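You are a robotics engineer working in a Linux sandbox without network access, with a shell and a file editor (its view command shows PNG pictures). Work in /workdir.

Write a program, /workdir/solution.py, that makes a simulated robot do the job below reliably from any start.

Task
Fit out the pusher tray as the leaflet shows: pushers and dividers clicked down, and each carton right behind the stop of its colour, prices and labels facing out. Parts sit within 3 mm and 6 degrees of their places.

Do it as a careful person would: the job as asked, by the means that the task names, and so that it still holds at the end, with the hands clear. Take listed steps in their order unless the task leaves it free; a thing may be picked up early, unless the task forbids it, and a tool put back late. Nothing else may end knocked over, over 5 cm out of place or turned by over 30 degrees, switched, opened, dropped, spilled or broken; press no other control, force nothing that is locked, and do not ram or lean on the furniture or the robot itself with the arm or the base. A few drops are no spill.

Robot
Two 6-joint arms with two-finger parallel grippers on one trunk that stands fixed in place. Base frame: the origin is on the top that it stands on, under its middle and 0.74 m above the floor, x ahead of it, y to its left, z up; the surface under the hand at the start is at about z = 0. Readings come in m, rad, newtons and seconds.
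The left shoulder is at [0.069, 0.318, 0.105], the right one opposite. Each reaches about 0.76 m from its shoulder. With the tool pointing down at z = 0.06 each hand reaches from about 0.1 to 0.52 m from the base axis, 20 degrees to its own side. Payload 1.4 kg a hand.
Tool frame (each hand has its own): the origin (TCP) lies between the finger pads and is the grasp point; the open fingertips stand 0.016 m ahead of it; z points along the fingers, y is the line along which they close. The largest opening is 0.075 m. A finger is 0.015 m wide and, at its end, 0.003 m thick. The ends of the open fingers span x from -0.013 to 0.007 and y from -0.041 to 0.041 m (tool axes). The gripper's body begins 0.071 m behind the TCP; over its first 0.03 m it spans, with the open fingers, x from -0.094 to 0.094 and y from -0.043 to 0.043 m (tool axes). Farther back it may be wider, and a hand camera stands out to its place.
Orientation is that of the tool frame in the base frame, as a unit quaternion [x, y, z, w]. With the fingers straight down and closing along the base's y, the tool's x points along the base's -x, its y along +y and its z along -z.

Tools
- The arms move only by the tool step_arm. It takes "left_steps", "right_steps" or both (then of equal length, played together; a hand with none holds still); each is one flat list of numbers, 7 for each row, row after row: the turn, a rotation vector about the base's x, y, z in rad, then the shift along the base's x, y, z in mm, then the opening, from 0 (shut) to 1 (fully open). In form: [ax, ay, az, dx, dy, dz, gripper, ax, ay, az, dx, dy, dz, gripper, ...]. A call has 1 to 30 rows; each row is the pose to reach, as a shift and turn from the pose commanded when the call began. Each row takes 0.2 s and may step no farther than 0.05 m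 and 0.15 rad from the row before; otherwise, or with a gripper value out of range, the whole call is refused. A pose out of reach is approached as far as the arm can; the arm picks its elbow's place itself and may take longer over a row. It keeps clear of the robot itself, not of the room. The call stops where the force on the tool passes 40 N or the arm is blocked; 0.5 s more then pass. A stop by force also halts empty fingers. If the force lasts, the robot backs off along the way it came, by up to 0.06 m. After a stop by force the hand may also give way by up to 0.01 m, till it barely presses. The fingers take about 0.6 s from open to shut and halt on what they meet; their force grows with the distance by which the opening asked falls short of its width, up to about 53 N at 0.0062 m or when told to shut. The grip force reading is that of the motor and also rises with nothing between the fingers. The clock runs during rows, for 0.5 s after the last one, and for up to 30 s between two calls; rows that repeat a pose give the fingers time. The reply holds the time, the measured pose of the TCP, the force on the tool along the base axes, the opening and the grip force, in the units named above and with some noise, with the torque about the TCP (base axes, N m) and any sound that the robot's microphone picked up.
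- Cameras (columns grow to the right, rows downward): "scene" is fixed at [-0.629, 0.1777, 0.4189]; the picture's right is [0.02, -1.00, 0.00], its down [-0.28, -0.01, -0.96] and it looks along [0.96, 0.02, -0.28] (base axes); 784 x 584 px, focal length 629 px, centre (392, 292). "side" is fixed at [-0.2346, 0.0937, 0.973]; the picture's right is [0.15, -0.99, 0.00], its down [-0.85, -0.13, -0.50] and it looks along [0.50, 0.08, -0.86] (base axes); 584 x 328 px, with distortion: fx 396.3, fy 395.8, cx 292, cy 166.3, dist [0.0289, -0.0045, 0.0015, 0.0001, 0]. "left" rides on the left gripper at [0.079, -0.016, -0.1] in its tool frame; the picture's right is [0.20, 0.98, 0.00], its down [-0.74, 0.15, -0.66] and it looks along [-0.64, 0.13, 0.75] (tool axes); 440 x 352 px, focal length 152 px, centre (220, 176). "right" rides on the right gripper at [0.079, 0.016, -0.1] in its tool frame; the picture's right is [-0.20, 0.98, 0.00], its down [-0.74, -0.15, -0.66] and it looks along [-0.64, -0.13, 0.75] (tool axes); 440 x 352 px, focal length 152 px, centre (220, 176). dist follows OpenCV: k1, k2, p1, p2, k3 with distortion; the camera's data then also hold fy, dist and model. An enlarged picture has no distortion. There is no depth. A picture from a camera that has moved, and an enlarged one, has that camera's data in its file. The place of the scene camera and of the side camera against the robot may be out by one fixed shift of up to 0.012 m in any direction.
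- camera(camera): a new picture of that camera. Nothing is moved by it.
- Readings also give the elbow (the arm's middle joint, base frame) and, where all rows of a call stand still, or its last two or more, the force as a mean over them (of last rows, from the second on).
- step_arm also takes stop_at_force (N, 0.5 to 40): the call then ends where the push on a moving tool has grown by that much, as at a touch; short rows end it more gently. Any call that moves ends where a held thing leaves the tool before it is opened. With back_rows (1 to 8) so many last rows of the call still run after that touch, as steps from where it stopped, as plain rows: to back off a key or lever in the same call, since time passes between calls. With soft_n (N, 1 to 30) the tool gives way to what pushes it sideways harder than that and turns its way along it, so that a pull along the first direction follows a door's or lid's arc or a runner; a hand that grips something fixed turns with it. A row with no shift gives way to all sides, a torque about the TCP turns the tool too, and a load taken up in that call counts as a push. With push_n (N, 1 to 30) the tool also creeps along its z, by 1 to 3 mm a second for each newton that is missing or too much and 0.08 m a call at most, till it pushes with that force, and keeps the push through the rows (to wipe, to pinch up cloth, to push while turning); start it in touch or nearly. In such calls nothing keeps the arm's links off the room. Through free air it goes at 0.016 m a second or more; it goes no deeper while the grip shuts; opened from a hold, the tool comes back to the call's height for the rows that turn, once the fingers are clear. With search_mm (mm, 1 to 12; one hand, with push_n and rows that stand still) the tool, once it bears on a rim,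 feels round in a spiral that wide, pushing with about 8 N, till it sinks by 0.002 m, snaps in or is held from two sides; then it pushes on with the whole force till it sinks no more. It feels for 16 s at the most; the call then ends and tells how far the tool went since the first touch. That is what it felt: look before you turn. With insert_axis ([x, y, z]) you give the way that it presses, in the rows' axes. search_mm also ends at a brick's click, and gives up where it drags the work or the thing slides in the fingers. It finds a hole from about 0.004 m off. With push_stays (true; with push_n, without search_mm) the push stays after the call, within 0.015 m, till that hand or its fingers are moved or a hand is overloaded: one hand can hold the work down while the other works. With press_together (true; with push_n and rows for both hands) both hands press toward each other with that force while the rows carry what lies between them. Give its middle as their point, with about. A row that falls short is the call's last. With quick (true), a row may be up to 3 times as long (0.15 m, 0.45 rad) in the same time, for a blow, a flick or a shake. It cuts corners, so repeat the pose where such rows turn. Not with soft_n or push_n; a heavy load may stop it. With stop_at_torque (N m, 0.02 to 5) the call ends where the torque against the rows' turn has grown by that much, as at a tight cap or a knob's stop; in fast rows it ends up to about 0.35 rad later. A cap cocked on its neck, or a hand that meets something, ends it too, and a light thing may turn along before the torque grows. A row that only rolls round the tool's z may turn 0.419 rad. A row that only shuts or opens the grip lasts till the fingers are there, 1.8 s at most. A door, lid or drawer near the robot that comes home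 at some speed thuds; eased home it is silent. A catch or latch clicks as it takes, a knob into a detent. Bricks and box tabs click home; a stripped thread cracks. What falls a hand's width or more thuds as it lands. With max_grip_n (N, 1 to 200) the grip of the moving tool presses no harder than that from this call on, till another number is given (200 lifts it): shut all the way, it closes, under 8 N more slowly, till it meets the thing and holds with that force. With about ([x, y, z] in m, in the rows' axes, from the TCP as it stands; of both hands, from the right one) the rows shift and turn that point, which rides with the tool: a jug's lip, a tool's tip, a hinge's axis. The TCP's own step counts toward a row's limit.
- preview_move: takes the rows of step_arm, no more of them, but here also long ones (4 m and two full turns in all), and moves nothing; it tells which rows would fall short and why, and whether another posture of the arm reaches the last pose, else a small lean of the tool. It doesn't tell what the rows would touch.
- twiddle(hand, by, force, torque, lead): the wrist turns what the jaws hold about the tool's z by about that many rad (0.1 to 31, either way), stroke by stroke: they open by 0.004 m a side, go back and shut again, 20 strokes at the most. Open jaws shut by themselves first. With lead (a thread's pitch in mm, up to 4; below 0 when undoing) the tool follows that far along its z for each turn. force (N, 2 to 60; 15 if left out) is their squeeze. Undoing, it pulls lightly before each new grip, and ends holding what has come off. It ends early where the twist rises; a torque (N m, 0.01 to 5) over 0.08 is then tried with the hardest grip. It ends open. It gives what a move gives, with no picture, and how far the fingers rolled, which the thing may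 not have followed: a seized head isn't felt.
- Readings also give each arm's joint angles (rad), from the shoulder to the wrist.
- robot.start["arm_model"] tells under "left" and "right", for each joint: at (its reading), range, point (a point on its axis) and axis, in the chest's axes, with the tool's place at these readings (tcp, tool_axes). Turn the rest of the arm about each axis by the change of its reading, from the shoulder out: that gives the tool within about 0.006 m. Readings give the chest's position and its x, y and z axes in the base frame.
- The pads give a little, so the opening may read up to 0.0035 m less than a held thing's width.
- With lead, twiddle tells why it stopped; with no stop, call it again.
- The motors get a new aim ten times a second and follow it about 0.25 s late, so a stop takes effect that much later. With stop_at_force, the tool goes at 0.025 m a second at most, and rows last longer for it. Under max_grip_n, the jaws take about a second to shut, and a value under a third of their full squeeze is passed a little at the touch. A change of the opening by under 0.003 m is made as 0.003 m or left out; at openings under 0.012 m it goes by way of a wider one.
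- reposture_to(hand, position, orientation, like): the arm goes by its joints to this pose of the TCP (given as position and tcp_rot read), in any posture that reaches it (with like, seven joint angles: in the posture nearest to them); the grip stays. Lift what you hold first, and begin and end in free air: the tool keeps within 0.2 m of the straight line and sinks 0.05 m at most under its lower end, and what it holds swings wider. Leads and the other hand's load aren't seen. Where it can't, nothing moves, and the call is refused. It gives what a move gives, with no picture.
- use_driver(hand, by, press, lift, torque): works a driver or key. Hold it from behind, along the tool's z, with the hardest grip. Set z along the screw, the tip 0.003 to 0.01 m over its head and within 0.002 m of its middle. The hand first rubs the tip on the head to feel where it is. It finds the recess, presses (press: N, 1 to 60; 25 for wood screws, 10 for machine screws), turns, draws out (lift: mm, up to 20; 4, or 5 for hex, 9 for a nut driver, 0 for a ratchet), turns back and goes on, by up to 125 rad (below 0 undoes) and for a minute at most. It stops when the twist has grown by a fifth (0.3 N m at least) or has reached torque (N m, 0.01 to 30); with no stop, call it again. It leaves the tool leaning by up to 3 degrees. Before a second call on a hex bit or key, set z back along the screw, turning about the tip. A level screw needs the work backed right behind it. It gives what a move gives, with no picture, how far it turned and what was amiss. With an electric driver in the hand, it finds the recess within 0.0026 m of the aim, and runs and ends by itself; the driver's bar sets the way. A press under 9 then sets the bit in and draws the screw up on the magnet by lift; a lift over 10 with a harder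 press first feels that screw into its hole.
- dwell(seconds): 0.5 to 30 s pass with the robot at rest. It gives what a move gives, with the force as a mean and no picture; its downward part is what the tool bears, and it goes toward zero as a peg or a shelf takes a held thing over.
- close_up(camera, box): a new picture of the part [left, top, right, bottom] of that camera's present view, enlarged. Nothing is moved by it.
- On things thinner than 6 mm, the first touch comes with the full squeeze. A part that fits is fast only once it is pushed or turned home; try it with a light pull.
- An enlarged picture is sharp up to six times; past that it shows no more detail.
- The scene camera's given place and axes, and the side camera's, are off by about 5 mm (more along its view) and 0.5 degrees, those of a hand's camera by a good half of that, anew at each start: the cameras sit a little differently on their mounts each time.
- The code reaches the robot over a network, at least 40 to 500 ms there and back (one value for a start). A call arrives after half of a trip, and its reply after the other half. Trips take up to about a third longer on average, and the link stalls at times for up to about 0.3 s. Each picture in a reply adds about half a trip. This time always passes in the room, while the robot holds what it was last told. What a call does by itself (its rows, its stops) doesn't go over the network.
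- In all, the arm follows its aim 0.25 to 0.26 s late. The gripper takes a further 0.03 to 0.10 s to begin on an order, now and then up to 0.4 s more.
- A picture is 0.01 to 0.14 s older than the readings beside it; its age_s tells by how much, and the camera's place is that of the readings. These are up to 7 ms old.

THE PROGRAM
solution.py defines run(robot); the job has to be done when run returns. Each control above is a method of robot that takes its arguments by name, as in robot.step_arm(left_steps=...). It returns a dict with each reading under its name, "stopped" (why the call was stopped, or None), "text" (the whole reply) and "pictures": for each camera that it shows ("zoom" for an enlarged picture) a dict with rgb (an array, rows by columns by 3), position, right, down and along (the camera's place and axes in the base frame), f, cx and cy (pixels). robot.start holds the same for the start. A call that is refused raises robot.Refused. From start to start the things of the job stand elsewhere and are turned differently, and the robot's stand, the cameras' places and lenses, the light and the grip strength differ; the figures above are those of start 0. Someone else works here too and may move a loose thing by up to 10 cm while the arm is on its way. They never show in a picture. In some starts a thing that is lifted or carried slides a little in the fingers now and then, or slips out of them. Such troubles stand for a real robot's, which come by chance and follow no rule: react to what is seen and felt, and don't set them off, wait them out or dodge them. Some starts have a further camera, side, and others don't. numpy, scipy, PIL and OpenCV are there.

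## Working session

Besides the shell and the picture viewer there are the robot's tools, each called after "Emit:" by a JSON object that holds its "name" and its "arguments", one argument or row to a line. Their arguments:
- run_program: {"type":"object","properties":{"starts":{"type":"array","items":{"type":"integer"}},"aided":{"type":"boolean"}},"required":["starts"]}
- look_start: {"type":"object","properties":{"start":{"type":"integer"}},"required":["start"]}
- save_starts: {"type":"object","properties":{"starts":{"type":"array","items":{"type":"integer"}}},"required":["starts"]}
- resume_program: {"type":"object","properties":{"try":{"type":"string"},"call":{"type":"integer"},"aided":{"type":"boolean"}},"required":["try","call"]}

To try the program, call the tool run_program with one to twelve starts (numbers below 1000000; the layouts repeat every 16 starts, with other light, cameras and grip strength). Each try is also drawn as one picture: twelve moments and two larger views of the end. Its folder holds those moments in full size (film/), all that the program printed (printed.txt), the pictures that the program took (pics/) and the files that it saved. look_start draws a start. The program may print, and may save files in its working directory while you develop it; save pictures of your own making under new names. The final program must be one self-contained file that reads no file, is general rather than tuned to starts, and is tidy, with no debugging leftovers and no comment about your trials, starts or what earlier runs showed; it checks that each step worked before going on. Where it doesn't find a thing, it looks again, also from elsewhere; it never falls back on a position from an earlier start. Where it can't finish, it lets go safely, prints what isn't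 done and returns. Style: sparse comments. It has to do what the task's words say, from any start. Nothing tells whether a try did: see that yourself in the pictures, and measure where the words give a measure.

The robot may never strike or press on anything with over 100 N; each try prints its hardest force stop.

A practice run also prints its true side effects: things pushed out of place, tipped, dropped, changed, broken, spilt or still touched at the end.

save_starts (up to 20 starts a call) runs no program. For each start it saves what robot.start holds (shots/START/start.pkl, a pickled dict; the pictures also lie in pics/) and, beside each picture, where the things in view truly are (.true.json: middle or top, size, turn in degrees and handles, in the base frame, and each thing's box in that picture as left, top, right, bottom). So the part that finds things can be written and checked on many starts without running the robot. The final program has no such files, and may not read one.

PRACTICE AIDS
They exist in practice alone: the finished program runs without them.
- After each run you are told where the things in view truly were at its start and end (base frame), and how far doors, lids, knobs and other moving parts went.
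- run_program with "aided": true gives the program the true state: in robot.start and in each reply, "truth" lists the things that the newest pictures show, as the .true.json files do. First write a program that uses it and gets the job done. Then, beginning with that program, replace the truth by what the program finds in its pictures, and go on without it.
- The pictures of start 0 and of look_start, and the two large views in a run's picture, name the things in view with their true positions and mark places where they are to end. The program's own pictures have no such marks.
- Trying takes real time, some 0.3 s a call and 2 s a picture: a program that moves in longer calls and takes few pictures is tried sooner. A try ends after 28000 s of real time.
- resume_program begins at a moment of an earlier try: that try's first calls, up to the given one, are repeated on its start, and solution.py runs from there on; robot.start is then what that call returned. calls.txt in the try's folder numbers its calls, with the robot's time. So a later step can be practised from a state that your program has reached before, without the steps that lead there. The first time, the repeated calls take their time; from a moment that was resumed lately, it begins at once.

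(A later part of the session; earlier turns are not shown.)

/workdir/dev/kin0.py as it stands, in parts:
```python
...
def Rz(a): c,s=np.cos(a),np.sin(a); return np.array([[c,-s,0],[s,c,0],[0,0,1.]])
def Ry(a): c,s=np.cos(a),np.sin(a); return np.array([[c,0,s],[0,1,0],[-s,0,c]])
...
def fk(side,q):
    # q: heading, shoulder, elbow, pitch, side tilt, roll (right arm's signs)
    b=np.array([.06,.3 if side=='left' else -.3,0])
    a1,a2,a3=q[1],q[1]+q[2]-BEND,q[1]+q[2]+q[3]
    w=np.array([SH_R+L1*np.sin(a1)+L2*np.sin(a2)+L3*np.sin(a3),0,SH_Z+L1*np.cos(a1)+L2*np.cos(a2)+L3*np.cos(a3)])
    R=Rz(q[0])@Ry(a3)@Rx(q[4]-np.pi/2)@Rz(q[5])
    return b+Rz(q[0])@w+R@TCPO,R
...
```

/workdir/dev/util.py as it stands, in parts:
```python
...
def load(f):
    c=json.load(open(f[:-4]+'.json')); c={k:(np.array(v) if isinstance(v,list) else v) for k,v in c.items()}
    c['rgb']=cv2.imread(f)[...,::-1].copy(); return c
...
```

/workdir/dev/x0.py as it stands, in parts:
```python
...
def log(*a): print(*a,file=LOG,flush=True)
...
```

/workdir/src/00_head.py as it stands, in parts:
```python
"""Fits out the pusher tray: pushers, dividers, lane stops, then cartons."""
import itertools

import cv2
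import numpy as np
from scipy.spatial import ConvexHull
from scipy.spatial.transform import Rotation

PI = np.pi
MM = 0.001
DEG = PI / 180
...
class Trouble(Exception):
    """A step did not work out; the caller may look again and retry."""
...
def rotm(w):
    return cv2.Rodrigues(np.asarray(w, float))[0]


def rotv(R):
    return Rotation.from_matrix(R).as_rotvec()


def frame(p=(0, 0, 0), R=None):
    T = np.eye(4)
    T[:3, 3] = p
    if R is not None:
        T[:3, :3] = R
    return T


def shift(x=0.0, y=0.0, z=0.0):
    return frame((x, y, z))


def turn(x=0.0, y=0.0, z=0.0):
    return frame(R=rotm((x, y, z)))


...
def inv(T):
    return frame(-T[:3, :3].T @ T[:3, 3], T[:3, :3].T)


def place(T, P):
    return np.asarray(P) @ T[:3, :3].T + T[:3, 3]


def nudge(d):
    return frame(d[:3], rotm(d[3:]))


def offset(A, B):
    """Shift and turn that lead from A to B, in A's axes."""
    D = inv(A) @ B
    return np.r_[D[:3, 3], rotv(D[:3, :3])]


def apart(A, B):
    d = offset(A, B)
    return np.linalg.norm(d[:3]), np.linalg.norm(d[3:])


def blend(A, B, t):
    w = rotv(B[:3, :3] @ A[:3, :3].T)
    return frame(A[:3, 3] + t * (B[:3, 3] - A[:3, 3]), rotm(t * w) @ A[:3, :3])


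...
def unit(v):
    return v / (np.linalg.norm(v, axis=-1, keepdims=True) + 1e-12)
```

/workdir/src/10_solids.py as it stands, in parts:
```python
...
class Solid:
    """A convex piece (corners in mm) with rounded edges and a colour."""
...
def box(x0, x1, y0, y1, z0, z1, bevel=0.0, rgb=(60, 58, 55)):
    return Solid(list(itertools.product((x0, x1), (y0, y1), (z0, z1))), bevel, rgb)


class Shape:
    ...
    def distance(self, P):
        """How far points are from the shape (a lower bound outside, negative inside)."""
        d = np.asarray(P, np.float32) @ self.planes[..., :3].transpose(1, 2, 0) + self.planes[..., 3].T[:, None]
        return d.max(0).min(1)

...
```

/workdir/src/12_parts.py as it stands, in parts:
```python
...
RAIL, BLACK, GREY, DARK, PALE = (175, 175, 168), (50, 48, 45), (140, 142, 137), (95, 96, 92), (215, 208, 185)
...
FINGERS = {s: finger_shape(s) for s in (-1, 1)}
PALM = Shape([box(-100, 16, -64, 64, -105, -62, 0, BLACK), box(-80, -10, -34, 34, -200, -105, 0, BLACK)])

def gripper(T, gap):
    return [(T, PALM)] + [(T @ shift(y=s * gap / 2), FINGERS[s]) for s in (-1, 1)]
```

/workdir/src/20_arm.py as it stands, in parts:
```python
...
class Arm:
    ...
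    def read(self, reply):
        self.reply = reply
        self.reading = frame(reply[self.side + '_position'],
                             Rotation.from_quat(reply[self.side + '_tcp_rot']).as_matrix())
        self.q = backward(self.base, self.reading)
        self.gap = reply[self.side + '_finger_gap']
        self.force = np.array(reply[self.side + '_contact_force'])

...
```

View /workdir/v/a.png

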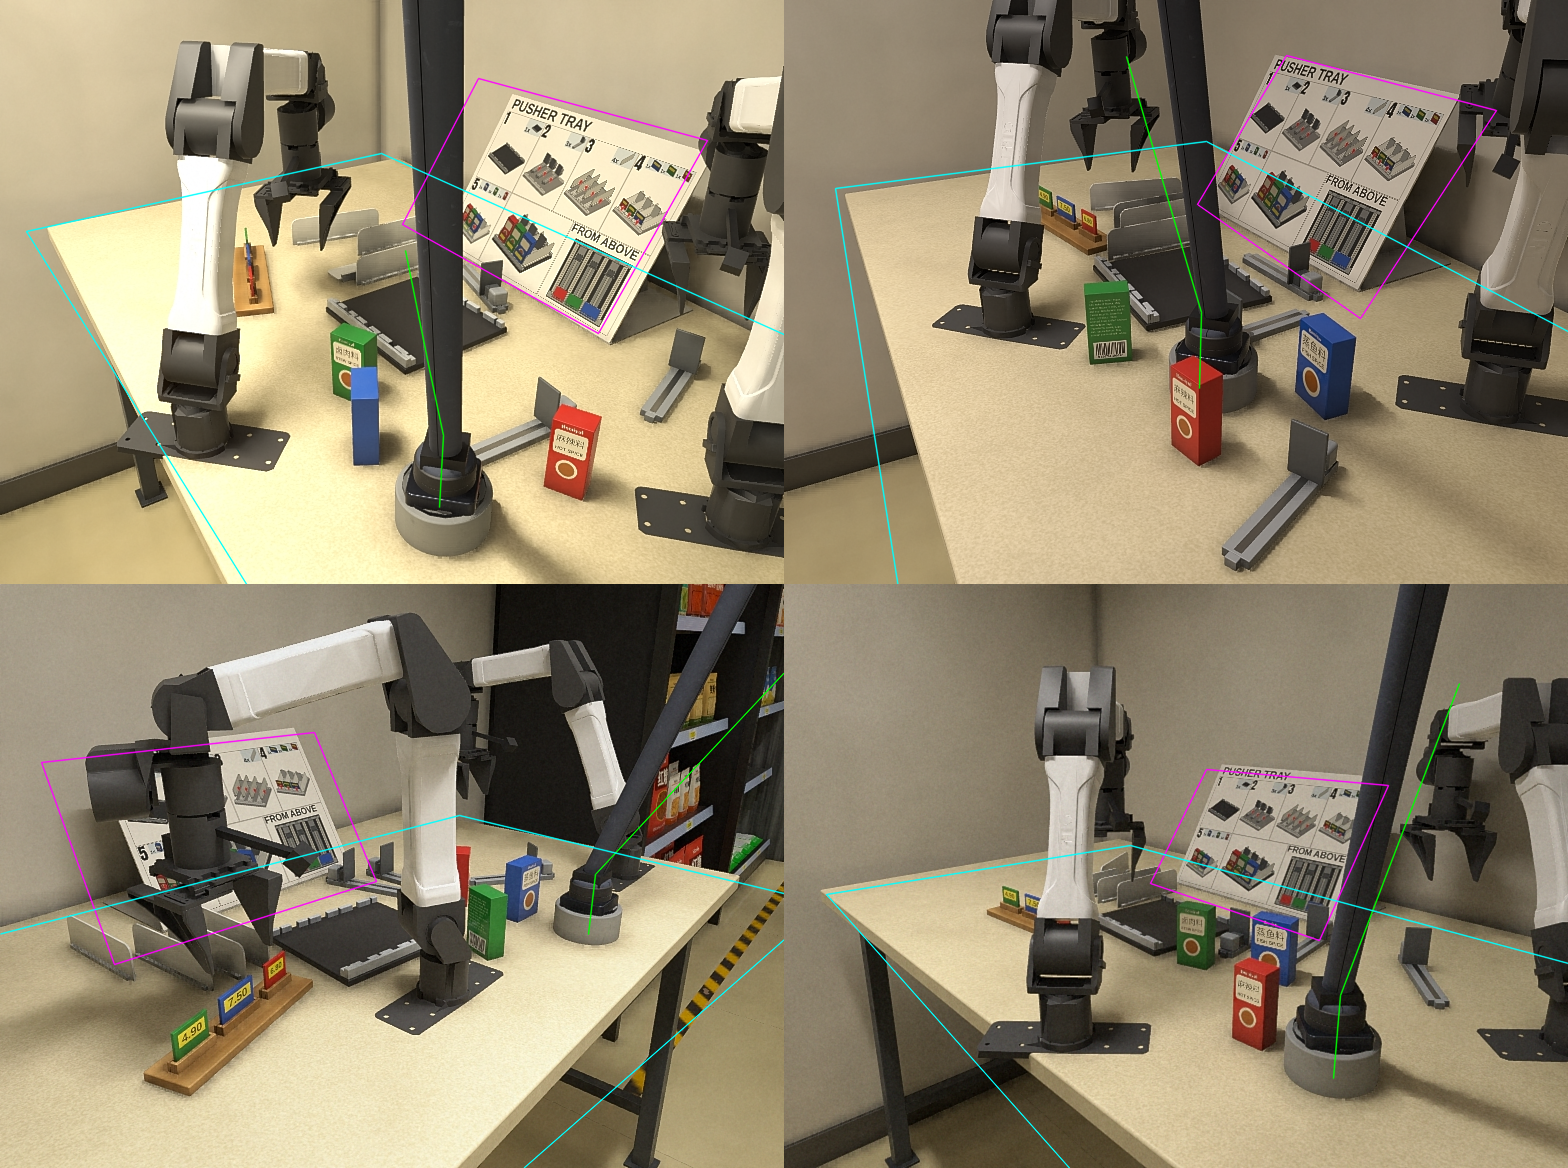

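```bash
cd /workdir; cat > dev/t15.py <<'E'
exec(open('src/00_head.py').read()+open('dev/base0.py').read()+open('dev/kin0.py').read())
from scipy.optimize import least_squares
np.set_printoptions(linewidth=200,suppress=True,precision=1)
O=pickle.load(open('dev/cal7b.pkl','rb'))
def J(x,o): return frame(*fk(o['side'],o['q']+x[:6]))@inv(frame(*fk(o['side'],o['q'])))@o['Tr']
def base(x,o): return shift(*x[6:9]*.2)@J(x,o)
def basetilt(x,o): return shift(*x[6:9]*.2)@turn(x[9],x[10],0)@J(x,o)
def split(x,o): return frame(J(x[6:],o)[:3,3],J(x,o)[:3,:3])
def radial(x,o): return shift(*Rz(o['q'][0])@x[6:9]*.2)@J(x,o)
def wristsh(x,o): return shift(*Rz(o['q'][0])@Ry(o['q'][1:4].sum())@x[6:9]*.2)@J(x,o)
def fore(x,o): return shift(*Rz(o['q'][0])@Ry(o['q'][1:3].sum())@x[6:9]*.2)@J(x,o)
def scale(x,o):
    T=J(x,o); return shift(*x[6:9]*.2)@frame(T[:3,3]+x[9]*(T[:3,3]-[.06,.3 if o['side']=='left' else -.3,0]),T[:3,:3])
def harm(x,o): return J(x[:6]+x[6:12]*(o['q']-[0,0,1.6,1.2,1.57,0]),o)
for side in('left','right'):
  Os=[o for o in O if o['side']==side and o['score']>.45]
  for m,n in((J,6),(base,9),(basetilt,11),(split,12),(radial,9),(wristsh,9),(fore,9),(scale,10),(harm,12)):
    def res(x,full=True):
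        r=[offset(m(x[6:],o)@inv(o['Tr'])@o['C0']@nudge(x[:6]),o['C'])/([.001]*3+[.2*DEG]*3) for o in Os]
        return np.r_[np.ravel(r),x[:6]/([.003]*3+[.3*DEG]*3),x[6:]/.1] if full else np.array(r)
    s=least_squares(res,np.zeros(6+n)); r=res(s.x,False)
    print(side[0],len(Os),m.__name__,'rms %.2f %.2f'%(np.sqrt((r[:,:3]**2).mean()),.2*np.sqrt((r[:,3:]**2).mean())),s.x[:3]*1e3,s.x[6:]/DEG)
E
python3 dev/t15.py | sed 's/  */ /g'
```

```text
l 24 J rms 3.10 0.38 [-4.9 0.3 -2.3] [-2.2 -2.4 1.6 -3. -1.8 1.1]
l 24 base rms 0.84 0.19 [-2.8 -1.4 -0.4] [-0.4 0. -0.5 -3.2 -1.1 2.7 -4.7 -0.7 0.3]
l 24 basetilt rms 0.74 0.18 [-2.8 -1.6 -0. ] [-0.4 0.4 -0.6 -3.1 -0.8 2.5 -4.1 -0.3 -0.2 0.1 -0.6]
l 24 split rms 2.75 0.20 [ 0.1 0.7 -2.8] [-0. -1.2 -1.2 -1.2 -1.1 3. -2. -1.3 0.6 -1.9 -1. -4.1]
l 24 radial rms 2.20 0.19 [-3.5 0.2 -3.1] [-0.1 -0.3 1.8 -5.2 -1. 2.9 -3.5 -3. 2. ]
l 24 wristsh rms 2.56 0.19 [-3.7 0.6 -4.1] [-0.1 -0.6 -0.4 -2.6 -1. 2.9 2.3 -3. 0.5]
l 24 fore rms 2.42 0.19 [-3.6 0.2 -3.5] [-0.1 -0.6 -0.7 -2.4 -1. 2.9 1.3 -3. -2.2]
l 24 scale rms 0.79 0.19 [-2.8 -0.7 -0.6] [-0.4 -0.2 -0.4 -3.1 -1.1 2.7 -5. -0.6 -0.4 0.4]
l 24 harm rms 2.76 0.41 [-4.9 -0.3 -1.4] [-1.8 -2.6 1.8 -2.7 -2. 1. 1. -0.2 -1.4 -1.6 0.3 -0. ]
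r 12 J rms 1.35 0.32 [ 1. -1.8 2.4] [ 1.5 -1. 1.3 -1.5 2.5 2.2]
r 12 base rms 0.98 0.21 [ 0.6 -2. 3.2] [ 0.3 -0. -0.7 -0.2 2.1 1.1 -2.2 0.8 -1.2]
r 12 basetilt rms 0.89 0.19 [ 0.2 -1.3 2.8] [ 0.3 -0.3 -0.3 -0.3 1.5 1.4 -1.1 0.2 -2.1 -0.5 -0.5]
r 12 split rms 1.14 0.21 [ 0. -1.2 1.6] [ 0.1 -0.3 -0.3 -0.3 2.1 0.9 1. -0.4 0.9 -1. 1. 1.2]
r 12 radial rms 1.31 0.22 [ 0.2 -0.3 1.6] [ 0.5 0.5 -0.3 -1.3 2.2 1.3 -1.9 1.8 -0.5]
r 12 wristsh rms 1.38 0.22 [0.4 0.1 1.3] [ 0.5 -0.5 0.5 -1. 2.2 1.3 0.7 1.9 0.9]
r 12 fore rms 1.30 0.23 [ 0.4 -0.7 1.8] [ 0.5 -0.1 -0. -0.8 2.2 1.3 1. 1.8 -0.9]
r 12 scale rms 0.96 0.22 [ 0.5 -2.3 3.3] [ 0.3 0.1 -0.6 -0.4 2.2 1.2 -2. 0.9 -0.6 -0.2]
r 12 harm rms 1.15 0.31 [ 1. -1. 1.9] [ 1.6 -0.9 1.5 -1.8 2.5 2.2 -0.1 -1. -1.3 -0.7 -0.1 -0.1]
```

```bash
cd /workdir; cat > src/20_arm.py <<'E'
# ---------------------------------------------------------------- arms

SHOULDER, UPPER, FORE, WRIST, BEND = (0.02, 0.1052), 0.264, 0.2522, 0.074, 0.2403
TOOL = np.array([0.044, 0.0, 0.1663])
LOW = np.array([-2.5, -1.5, 0.1, -1.535, 0.1, -2.06])
HIGH = np.array([2.5, 2.0, 3.0, 1.535, 3.04, 2.06])
STICTION = np.array([0.7, 1.1, 1.3, -1.5, 1.2, 1.1]) * DEG
OPEN = 0.075


def spin(axis, a):
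    R = np.zeros(np.shape(a) + (3, 3))
    i, j = (axis + 1) % 3, (axis + 2) % 3
    R[..., axis, axis] = 1
    R[..., i, i] = R[..., j, j] = np.cos(a)
    R[..., j, i] = np.sin(a)
    R[..., i, j] = -R[..., j, i]
    return R


def forward(q):
    """Tool poses over the arm's foot, and the places of shoulder, elbow and both wrist joints."""
    lean = np.cumsum(q[..., 1:4], -1) - (0, BEND, 0)
    links = np.stack([np.sin(lean), np.cos(lean)], -1) * [[UPPER], [FORE], [WRIST]]
    rz = np.cumsum(np.concatenate([0 * links[..., :1, :] + SHOULDER, links], -2), -2)
    joints = np.stack([rz[..., 0] * np.cos(q[..., :1]), rz[..., 0] * np.sin(q[..., :1]), rz[..., 1]], -1)
    T = np.zeros(q.shape[:-1] + (4, 4))
    T[..., :3, :3] = spin(2, q[..., 0]) @ spin(1, lean[..., 2]) @ spin(0, q[..., 4] - PI / 2) @ spin(2, q[..., 5])
    T[..., :3, 3] = joints[..., 3, :] + T[..., :3, :3] @ TOOL
    T[..., 3, 3] = 1
    return T, joints


def backward(T, foot):
    """Joint angles for tool poses; out of reach the elbow comes out straight."""
    w = T[..., :3, 3] - TOOL[0] * T[..., :3, 0] - TOOL[2] * T[..., :3, 2] - foot
    heading = np.arctan2(w[..., 1], w[..., 0])
    c, s = np.cos(heading), np.sin(heading)
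    across = [c * T[..., 1, i] - s * T[..., 0, i] for i in range(3)]
    lean = np.arctan2(c * T[..., 0, 2] + s * T[..., 1, 2], T[..., 2, 2]) % (2 * PI)
    r = np.hypot(w[..., 0], w[..., 1]) - SHOULDER[0] - WRIST * np.sin(lean)
    z = w[..., 2] - SHOULDER[1] - WRIST * np.cos(lean)
    elbow = np.arccos(((r * r + z * z - UPPER ** 2 - FORE ** 2) / (2 * UPPER * FORE)).clip(-1, 1))
    shoulder = np.arctan2(r, z) - np.arctan2(FORE * np.sin(elbow), UPPER + FORE * np.cos(elbow))
    return np.stack([heading, shoulder, elbow + BEND, lean - shoulder - elbow - BEND,
                     np.arccos(across[2].clip(-1, 1)), np.arctan2(across[0], across[1])], -1)


def slack(q):
    """How far the joints are from their limits and from a straight elbow."""
    return np.minimum(np.minimum(q - LOW, HIGH - q).min(-1), 0.5 * (q[..., 2] - BEND - 0.3))


def camera_pose(data):
    R = np.array([data['right'], data['down'], data['along']], float).T
    return frame(data['position'], Rotation.from_matrix(R).as_matrix())


class Arm:
    """One arm. Joint angles are as the motors read them; poses are true ones, as far as the trim knows.

    The trim holds six joint offsets, four sags, the camera's offset and the foot's shift."""

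    def __init__(self, robot, side):
        self.robot, self.side = robot, side
        self.foot = np.array([0.06, 0.3 if side == 'left' else -0.3, 0.0])
        self.trim = np.zeros(19)
        self.opening, self.squeeze, self.load, self.snapped = OPEN, 200, None, False
        self.read(robot.start)
        self.aim = self.q
        self.mount = inv(self.tool()) @ camera_pose(robot.start['pictures'][side])

    def read(self, reply):
        R = Rotation.from_quat(reply[self.side + '_tcp_rot']).as_matrix()
        self.q = backward(frame(reply[self.side + '_position'], R), self.foot)
        self.gap = reply[self.side + '_finger_gap']
        self.force = np.array(reply[self.side + '_contact_force'])

    def error(self, q, trim):
        lean = np.sin(np.cumsum(q[..., 1:4], -1) - (0, BEND, 0)) * (0.5, 0.3, 0.12)
        weight = np.concatenate([0 * q[..., :1], np.cumsum(lean[..., ::-1], -1)[..., ::-1],
                                 -0.1 * np.cos(q[..., 4:5]), 0 * q[..., :1]], -1)
        return trim[:6] + weight * np.r_[0, trim[6:10], 0]

    def chain(self, q, trim=None):
        trim = self.trim if trim is None else trim
        T, joints = forward(q + self.error(q, trim))
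        T[..., :3, 3] += self.foot + trim[16:]
        return T, joints + self.foot + trim[16:]

    def tool(self, q=None):
        return self.chain(self.q if q is None else q)[0]

    def camera(self, q, trim=None):
        trim = self.trim if trim is None else trim
        return self.chain(q, trim)[0] @ self.mount @ nudge(trim[10:16])

    def joints(self, T):
        q = backward(T, self.foot + self.trim[16:])
        return q - self.error(q - self.trim[:6], self.trim)

    def send(self, path, opening=None, squeeze=None, **options):
        """Plays joint angles as rows, one each."""
        self.opening = self.opening if opening is None else opening
        if squeeze not in (None, self.squeeze):
            self.squeeze = options['max_grip_n'] = squeeze
        for i in range(0, len(path), 30):
            A, *poses = forward(np.array([self.aim, *path[i:i + 30]]))[0]
            rows = [np.r_[rotv(T[:3, :3] @ A[:3, :3].T), (T - A)[:3, 3] / MM, self.opening / OPEN] for T in poses]
            reply = self.robot.step_arm(**{self.side + '_steps': np.ravel(rows).tolist()}, **options)
            self.read(reply)
            self.snapped |= 'snap' in reply['text'] or 'click' in reply['text']
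            self.aim = self.q if reply['stopped'] else path[i:i + 30][-1]
            log_reply(self, reply)  #D
            if reply['stopped']:
                raise Trouble(f"the {self.side} arm was stopped: {reply['stopped']}")

    def steps(self, q, start=None, stride=0.04):
        """Joint angles from the aim to q, finely enough for rows."""
        start = self.aim if start is None else start
        T = forward(np.linspace(start, q, 9))[0]
        n = 8 * max(max(np.divide(apart(A, B), (stride, 3 * stride))) for A, B in zip(T, T[1:]))
        return list(np.linspace(start, q, int(n) + 2)[1:])

    def move(self, waypoints, **options):
        path = [self.aim]
        for q in waypoints:
            path += self.steps(q, path[-1]) + [q]
        self.send(path[1:], **options)

    def hold(self, rows=3, **options):
        self.send([self.aim] * rows, **options)

    @staticmethod
    def dithered(path, first, last):
        """The path with a shake on it, which frees the joints from their friction."""
        size = np.linspace(first, last, len(path)) * np.resize([1, 1, -1, -1], len(path))
        return list(np.array(path) + size[:, None] * STICTION) + [path[-1]] * 2

    def settle(self, T, within=1.2 * MM, tries=3):
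        """Comes to rest at a pose nearby, in free air."""
        q = self.joints(T)
        for n in range(tries):
            self.send(self.steps(q, stride=0.02) + self.dithered([q] * 22, 1.5, 0.6))
            self.aim = self.q
            if np.less(apart(T, self.tool()), (within, 6 * within)).all():
                break
        log('   settle', n, offset(T, self.tool()) * U)  #D

    def creep(self, T, lead=0.0, stride=0.0015):
        """Goes straight and slowly to a pose; lead is added to the joints' aim."""
        A, B = self.tool(self.aim), self.tool(self.joints(T) + lead)
        n = int(max(np.divide(apart(A, B), (stride, 5 * stride)))) + 4
        self.send(self.dithered(self.joints(np.array([blend(A, B, t) for t in np.linspace(0, 1, n)])), 1.05, 1.05))

    def creep_to(self, T, within=1.5 * MM):
        """Creeps, and once or twice more for what the arm has lagged."""
        self.creep(T)
        for _ in range(2):
            miss = apart(T, self.tool())[0]
            log('   creep', offset(T, self.tool()) * U, self.force)  #D
            if miss < within or np.linalg.norm(self.force) > 6:
                break
            self.creep(T, self.aim - self.q)


E
cat > src/35_adjust.py <<'E'
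# ---------------------------------------------------------------- calibrating the arms from what they see

TRIM_SPREAD = np.r_[[0.7 * DEG] * 3, [2.5 * DEG] * 3, [1 * DEG] * 4, [2 * MM] * 3, [0.3 * DEG] * 3, [15 * MM] * 3]
CAMERA_NOISE = np.diag(np.r_[[0.8 * MM] * 3, [0.17 * DEG] * 3] ** 2)
SHAPE_NOISE = np.diag(np.r_[[0.4 * MM] * 3, [0.2 * DEG] * 3] ** 2)


def twist(D):
    return np.concatenate([D[..., :3, 3], (D[..., [2, 0, 1], [1, 2, 0]] - D[..., [1, 2, 0], [2, 0, 1]]) / 2], -1)


def adjoint(T):
    A = np.kron(np.eye(2), T[:3, :3])
    A[:3, 3:] = np.cross(T[:3, 3], T[:3, :3].T).T
    return A


def effect(pose_of, trim):
    """How each entry of the trim moves a pose, in that pose's axes."""
    back = inv(pose_of(trim))
    return np.array([twist(back @ pose_of(trim + d)) for d in 1e-5 * np.eye(len(trim))]).T / 1e-5


def trim_prior(arm):
    """The readings' angles may be far off, but their position is nearly right in front of the arm."""
    J = effect(lambda trim: arm.chain(np.array([0, 0.2, 1.6, 1.3, PI / 2, 0]), trim)[0], 0 * arm.trim)[:3]
    return np.diag(TRIM_SPREAD ** -2) + J.T @ J / (5 * MM) ** 2


class Spot:
    """Where a thing rests, until it is next moved."""

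    def __init__(self, T):
        self.T = T


class Sighting:
    """A resting thing's pose as fitted to one shot."""

    def __init__(self, shot, spot, fit):
        self.shot, self.spot = shot, spot
        self.M = inv(shot.C) @ fit.T
        self.A = adjoint(inv(self.M))
        self.weight = np.linalg.inv(np.linalg.inv(0.2 * fit.info + np.eye(6)) + SHAPE_NOISE
                                    + self.A @ CAMERA_NOISE @ self.A.T)


def adjust(arms, sightings, rounds=2):
    """Solves for the arms' trims and the places of the things together."""
    spots = list(dict.fromkeys(s.spot for s in sightings))
    sizes = [len(arm.trim) for arm in arms] + [3] * len(spots)
    column = dict(zip(arms + spots, np.split(np.arange(sum(sizes)), np.cumsum(sizes)[:-1])))
    prior = block_diag(*map(trim_prior, arms), np.eye(3 * len(spots)))
    for _ in range(rounds):
        H, g = prior.copy(), prior @ np.concatenate([arm.trim for arm in arms] + [np.zeros(3 * len(spots))])
        cameras = {shot: shot.C for shot in dict.fromkeys(s.shot for s in sightings)}
        for s in sightings:
            T = s.spot.T
            r = twist(inv(T) @ cameras[s.shot] @ s.M)
            J = np.c_[s.A @ s.shot.effect, -block_diag(T[:2, :3].T, T[2:3, :3].T)]
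            s.misfit = r @ s.weight @ r
            W = s.weight / (1 + s.misfit / 12)
            i = np.r_[column[s.shot.arm], column[s.spot]]
            H[np.ix_(i, i)] += J.T @ W @ J
            g[i] += J.T @ W @ r
        spread = np.linalg.inv(H)
        d = -spread @ g
        for arm in arms:
            arm.trim, arm.doubt = arm.trim + d[column[arm]], spread[np.ix_(column[arm], column[arm])]
        for spot in spots:
            x, y, a = d[column[spot]]
            spot.T = frame(spot.T[:3, 3] + (x, y, 0), rotm((0, 0, a)) @ spot.T[:3, :3])


E
cat > src/40_space.py <<'E'
# ---------------------------------------------------------------- keeping clear

def chain_of_balls(points, radius):
    P = np.vstack([np.linspace(a, b, int(np.linalg.norm(np.subtract(a, b)) / radius) + 2)
                   for a, b in zip(points, points[1:])])
    return np.c_[P, np.full(len(P), radius)]


def prism(radius, z0, z1):
    return Solid([(radius * np.cos(a), radius * np.sin(a), z) for a in np.arange(8) * PI / 4 for z in (z0, z1)], 0, BLACK)


MAST_FOOT = Shape([prism(56, 0, 42), prism(44, 42, 85)])
MAST = chain_of_balls([(0, 0, 0.09), (-0.26, 0, 0.76)], 0.032)
ARM_FOOT = Shape([prism(42, 0, 70), box(-40, 40, -102, 102, 0, 6, 0, BLACK)])
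HAND_BALLS = np.vstack([chain_of_balls([(-0.02, 0, -0.122), (0.075, 0, -0.108)], 0.012),
                        chain_of_balls([(-0.044, 0, -0.11), (-0.044, 0, -0.15)], 0.036)])
FINGER_SKIN = {(s, fine): FINGERS[s].skin(0.005 if fine else 0.013) for s in (-1, 1) for fine in (False, True)}
PALM_SKIN = {fine: PALM.skin(0.011 if fine else 0.022) for fine in (False, True)}


def hand_balls(arm, gap, fine):
    """The gripper as rows of x, y, z and radius in the tool's frame."""
    skin = np.vstack([FINGER_SKIN[s, fine] + (0, s * gap / 2, 0) for s in (-1, 1)])
    return np.vstack([np.c_[skin, np.zeros(len(skin))], np.c_[PALM_SKIN[fine], np.full(len(PALM_SKIN[fine]), 3 * MM)],
                      HAND_BALLS, np.r_[arm.mount[:3, 3] + (0.004, 0, -0.006), 0.021]])


def link_balls(arm, Q):
    """The arm's links as balls, from the shoulder out."""
    shoulder, elbow, wrist, hand = np.moveaxis(arm.chain(Q)[1], -2, 0)
    axis = np.stack([-np.sin(Q[..., 0]), np.cos(Q[..., 0]), 0 * Q[..., 0]], -1)
    knuckle = elbow + 0.06 * np.cross(unit(wrist - elbow), axis)
    motor = hand + 0.06 * np.cross(unit(hand - wrist), axis)
    balls = [(shoulder, 0.05)] + [(shoulder + t * (elbow - shoulder), 0.04) for t in (0.17, 0.34, 0.51, 0.68, 0.85)]
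    balls += [(elbow, 0.055)] + [(knuckle + t * (wrist - knuckle), 0.042) for t in np.linspace(0, 1, 7)]
    balls += [((hand + wrist) / 2, 0.045), (hand, 0.043), (motor, 0.043)]
    return np.stack([np.concatenate([P, 0 * P[..., :1] + r], -1) for P, r in balls], -2)


def carried(T, balls):
    """Balls moved by each of the poses."""
    P = balls[:, :3] @ T[..., :3, :3].swapaxes(-1, -2) + T[..., None, :3, 3]
    return np.concatenate([P, 0 * P[..., :1] + balls[:, 3:]], -1)


class Space:
    """What one arm has to keep clear of: shapes [(pose, shape)], the other arm, the mast and the wall."""

    FAR = 0.03

    def __init__(self, arm, other, shapes, wall=None, other_q=None):
        self.arm, self.wall = arm, wall
        q = other.q if other_q is None else other_q
        H = other.tool(q)
        self.shapes = shapes + [(np.eye(4), MAST_FOOT), (shift(*other.foot), ARM_FOOT)] + gripper(H, other.gap)
        self.balls = np.vstack([MAST, link_balls(other, q), carried(H, hand_balls(other, 0, False)[-len(HAND_BALLS) - 1:])])
        self.own_foot = [(shift(*arm.foot), ARM_FOOT), (shift(*arm.foot[:2] + arm.trim[16:18]), ARM_FOOT)]

    def room(self, balls, shapes):
        """The least room that each set of balls has."""
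        B = balls.reshape(-1, 4)
        P, d = B[:, :3], np.full(len(B), self.FAR)
        low, high = P.min(0) - B[:, 3].max() - self.FAR, P.max(0) + B[:, 3].max() + self.FAR
        for T, shape in shapes:
            corners = place(T, shape.corners)
            a, b = corners.min(0), corners.max(0)
            if (a < high).all() and (b > low).all():
                i = np.flatnonzero(np.maximum(a - P, P - b).max(1) < B[:, 3] + self.FAR)
                if len(i):
                    d[i] = np.minimum(d[i], shape.distance(place(inv(T), P[i])) - B[i, 3])
        near = self.balls[((self.balls[:, :3] + self.balls[:, 3:] > low) & (self.balls[:, :3] - self.balls[:, 3:] < high)).all(1)]
        if len(near):
            d = np.minimum(d, (cdist(P, near[:, :3]) - near[:, 3]).min(1) - B[:, 3])
        if self.wall is not None:
            d = np.minimum(d, -place(inv(self.wall), P)[:, 1] - B[:, 3])
        return d.reshape(balls.shape[:-1]).min(-1)

    def clearance(self, Q, gap, load=None, fine=False, floor=0.0):
        """The least room at each row of joint angles; the load is (pose in the tool's frame, shape)."""
        hand = hand_balls(self.arm, gap, fine)
        if load:
            skin = place(load[0], load[1].points)
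            hand = np.vstack([hand, np.c_[skin, np.zeros(len(skin))]])
        hand, links = carried(self.arm.tool(Q), hand), link_balls(self.arm, Q)
        itself = np.array([(cdist(h[:, :3], k[:6, :3]) - k[:6, 3] - h[:, 3:]).min() for h, k in zip(hand, links)])
        return np.min([self.room(hand, self.shapes + self.own_foot), self.room(links[:, 2:], self.shapes) - 5 * MM,
                       itself, (hand[..., 2] - hand[..., 3]).min(1) - floor], axis=0)

    def route(self, start, goal, gap, load=None):
        """Waypoints from start to goal that keep clear, or None."""
        nodes = np.array([start, goal])
        room = self.clearance(nodes, gap, load)
        rng = np.random.default_rng(1)
        passes = {}

        def passable(i, j, margin):
            n = int(np.abs((nodes[i] - nodes[j]) * (1, 1, 0.8, 0.6, 0.5, 0.4)).sum() / 0.04) + 3
            Q = np.linspace(nodes[i], nodes[j], n)
            ease = [r - 2 * MM + 0.04 * np.abs(Q - q).sum(1) for r, q in zip(room, (start, goal))]
            need = np.minimum(margin, np.minimum(*ease))
            return all((self.clearance(Q[k::3], gap, load) >= need[k::3]).all() for k in (1, 0, 2))

        for margin, count in ((0.022, 0), (0.022, 40), (0.018, 80), (0.012, 120)):
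            t = rng.uniform(-0.3, 1.3, (3 * count, 1)).clip(0, 1)
            Q = start + t * (goal - start) + rng.normal(size=(3 * count, 6)) * rng.uniform(0.05, 0.6, t.shape)
            Q[:, 1] -= rng.uniform(0, 0.6, len(Q))
            Q = Q[slack(Q) > 0.05][:count]
            if count:
                nodes = np.vstack([nodes, Q[self.clearance(Q, gap, load) > margin]])
            cost = cdist(nodes * (1.5, 1, 1, 1, 1, 0.5), nodes * (1.5, 1, 1, 1, 1, 0.5)) + 0.2
            for _ in range(60):
                before = dijkstra(cost, indices=0, return_predecessors=True)[1]
                if before[1] < 0:
                    break
                path = [1]
                while path[-1]:
                    path.append(before[path[-1]])
                for i, j in zip(path, path[1:]):
                    if (i, j, margin) not in passes:
                        passes[i, j, margin] = passes[j, i, margin] = passable(i, j, margin)
                    if not passes[i, j, margin]:
                        cost[i, j] = cost[j, i] = 0
                        break
                else:
                    return list(nodes[path[-2::-1]])
        return None


E
python3 - <<'E'
s=open('/workdir/src/00_head.py').read()
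s=s.replace("from scipy.spatial import ConvexHull\n","from scipy.linalg import block_diag\nfrom scipy.sparse.csgraph import dijkstra\nfrom scipy.spatial import ConvexHull\nfrom scipy.spatial.distance import cdist\n").replace("import itertools\n","import itertools\nfrom functools import cached_property\n")
open('/workdir/src/00_head.py','w').write(s)
s=open('/workdir/src/10_solids.py').read()
s=s.rstrip('\n')+'''

    @cached_property
    def points(self):
        return self.skin(0.01)


'''
open('/workdir/src/10_solids.py','w').write(s)
s=open('/workdir/src/12_parts.py').read()
s=s.replace("PALM = Shape([box(-100, 16, -64, 64, -105, -62, 0, BLACK), box(-80, -10, -34, 34, -200, -105, 0, BLACK)])","PALM = Shape([box(-92, 14, -44, 44, -100, -60, 0, BLACK), box(-92, -14, -32, 32, -170, -100, 0, BLACK)])")
open('/workdir/src/12_parts.py','w').write(s)
E
```

```text
(no output)
```

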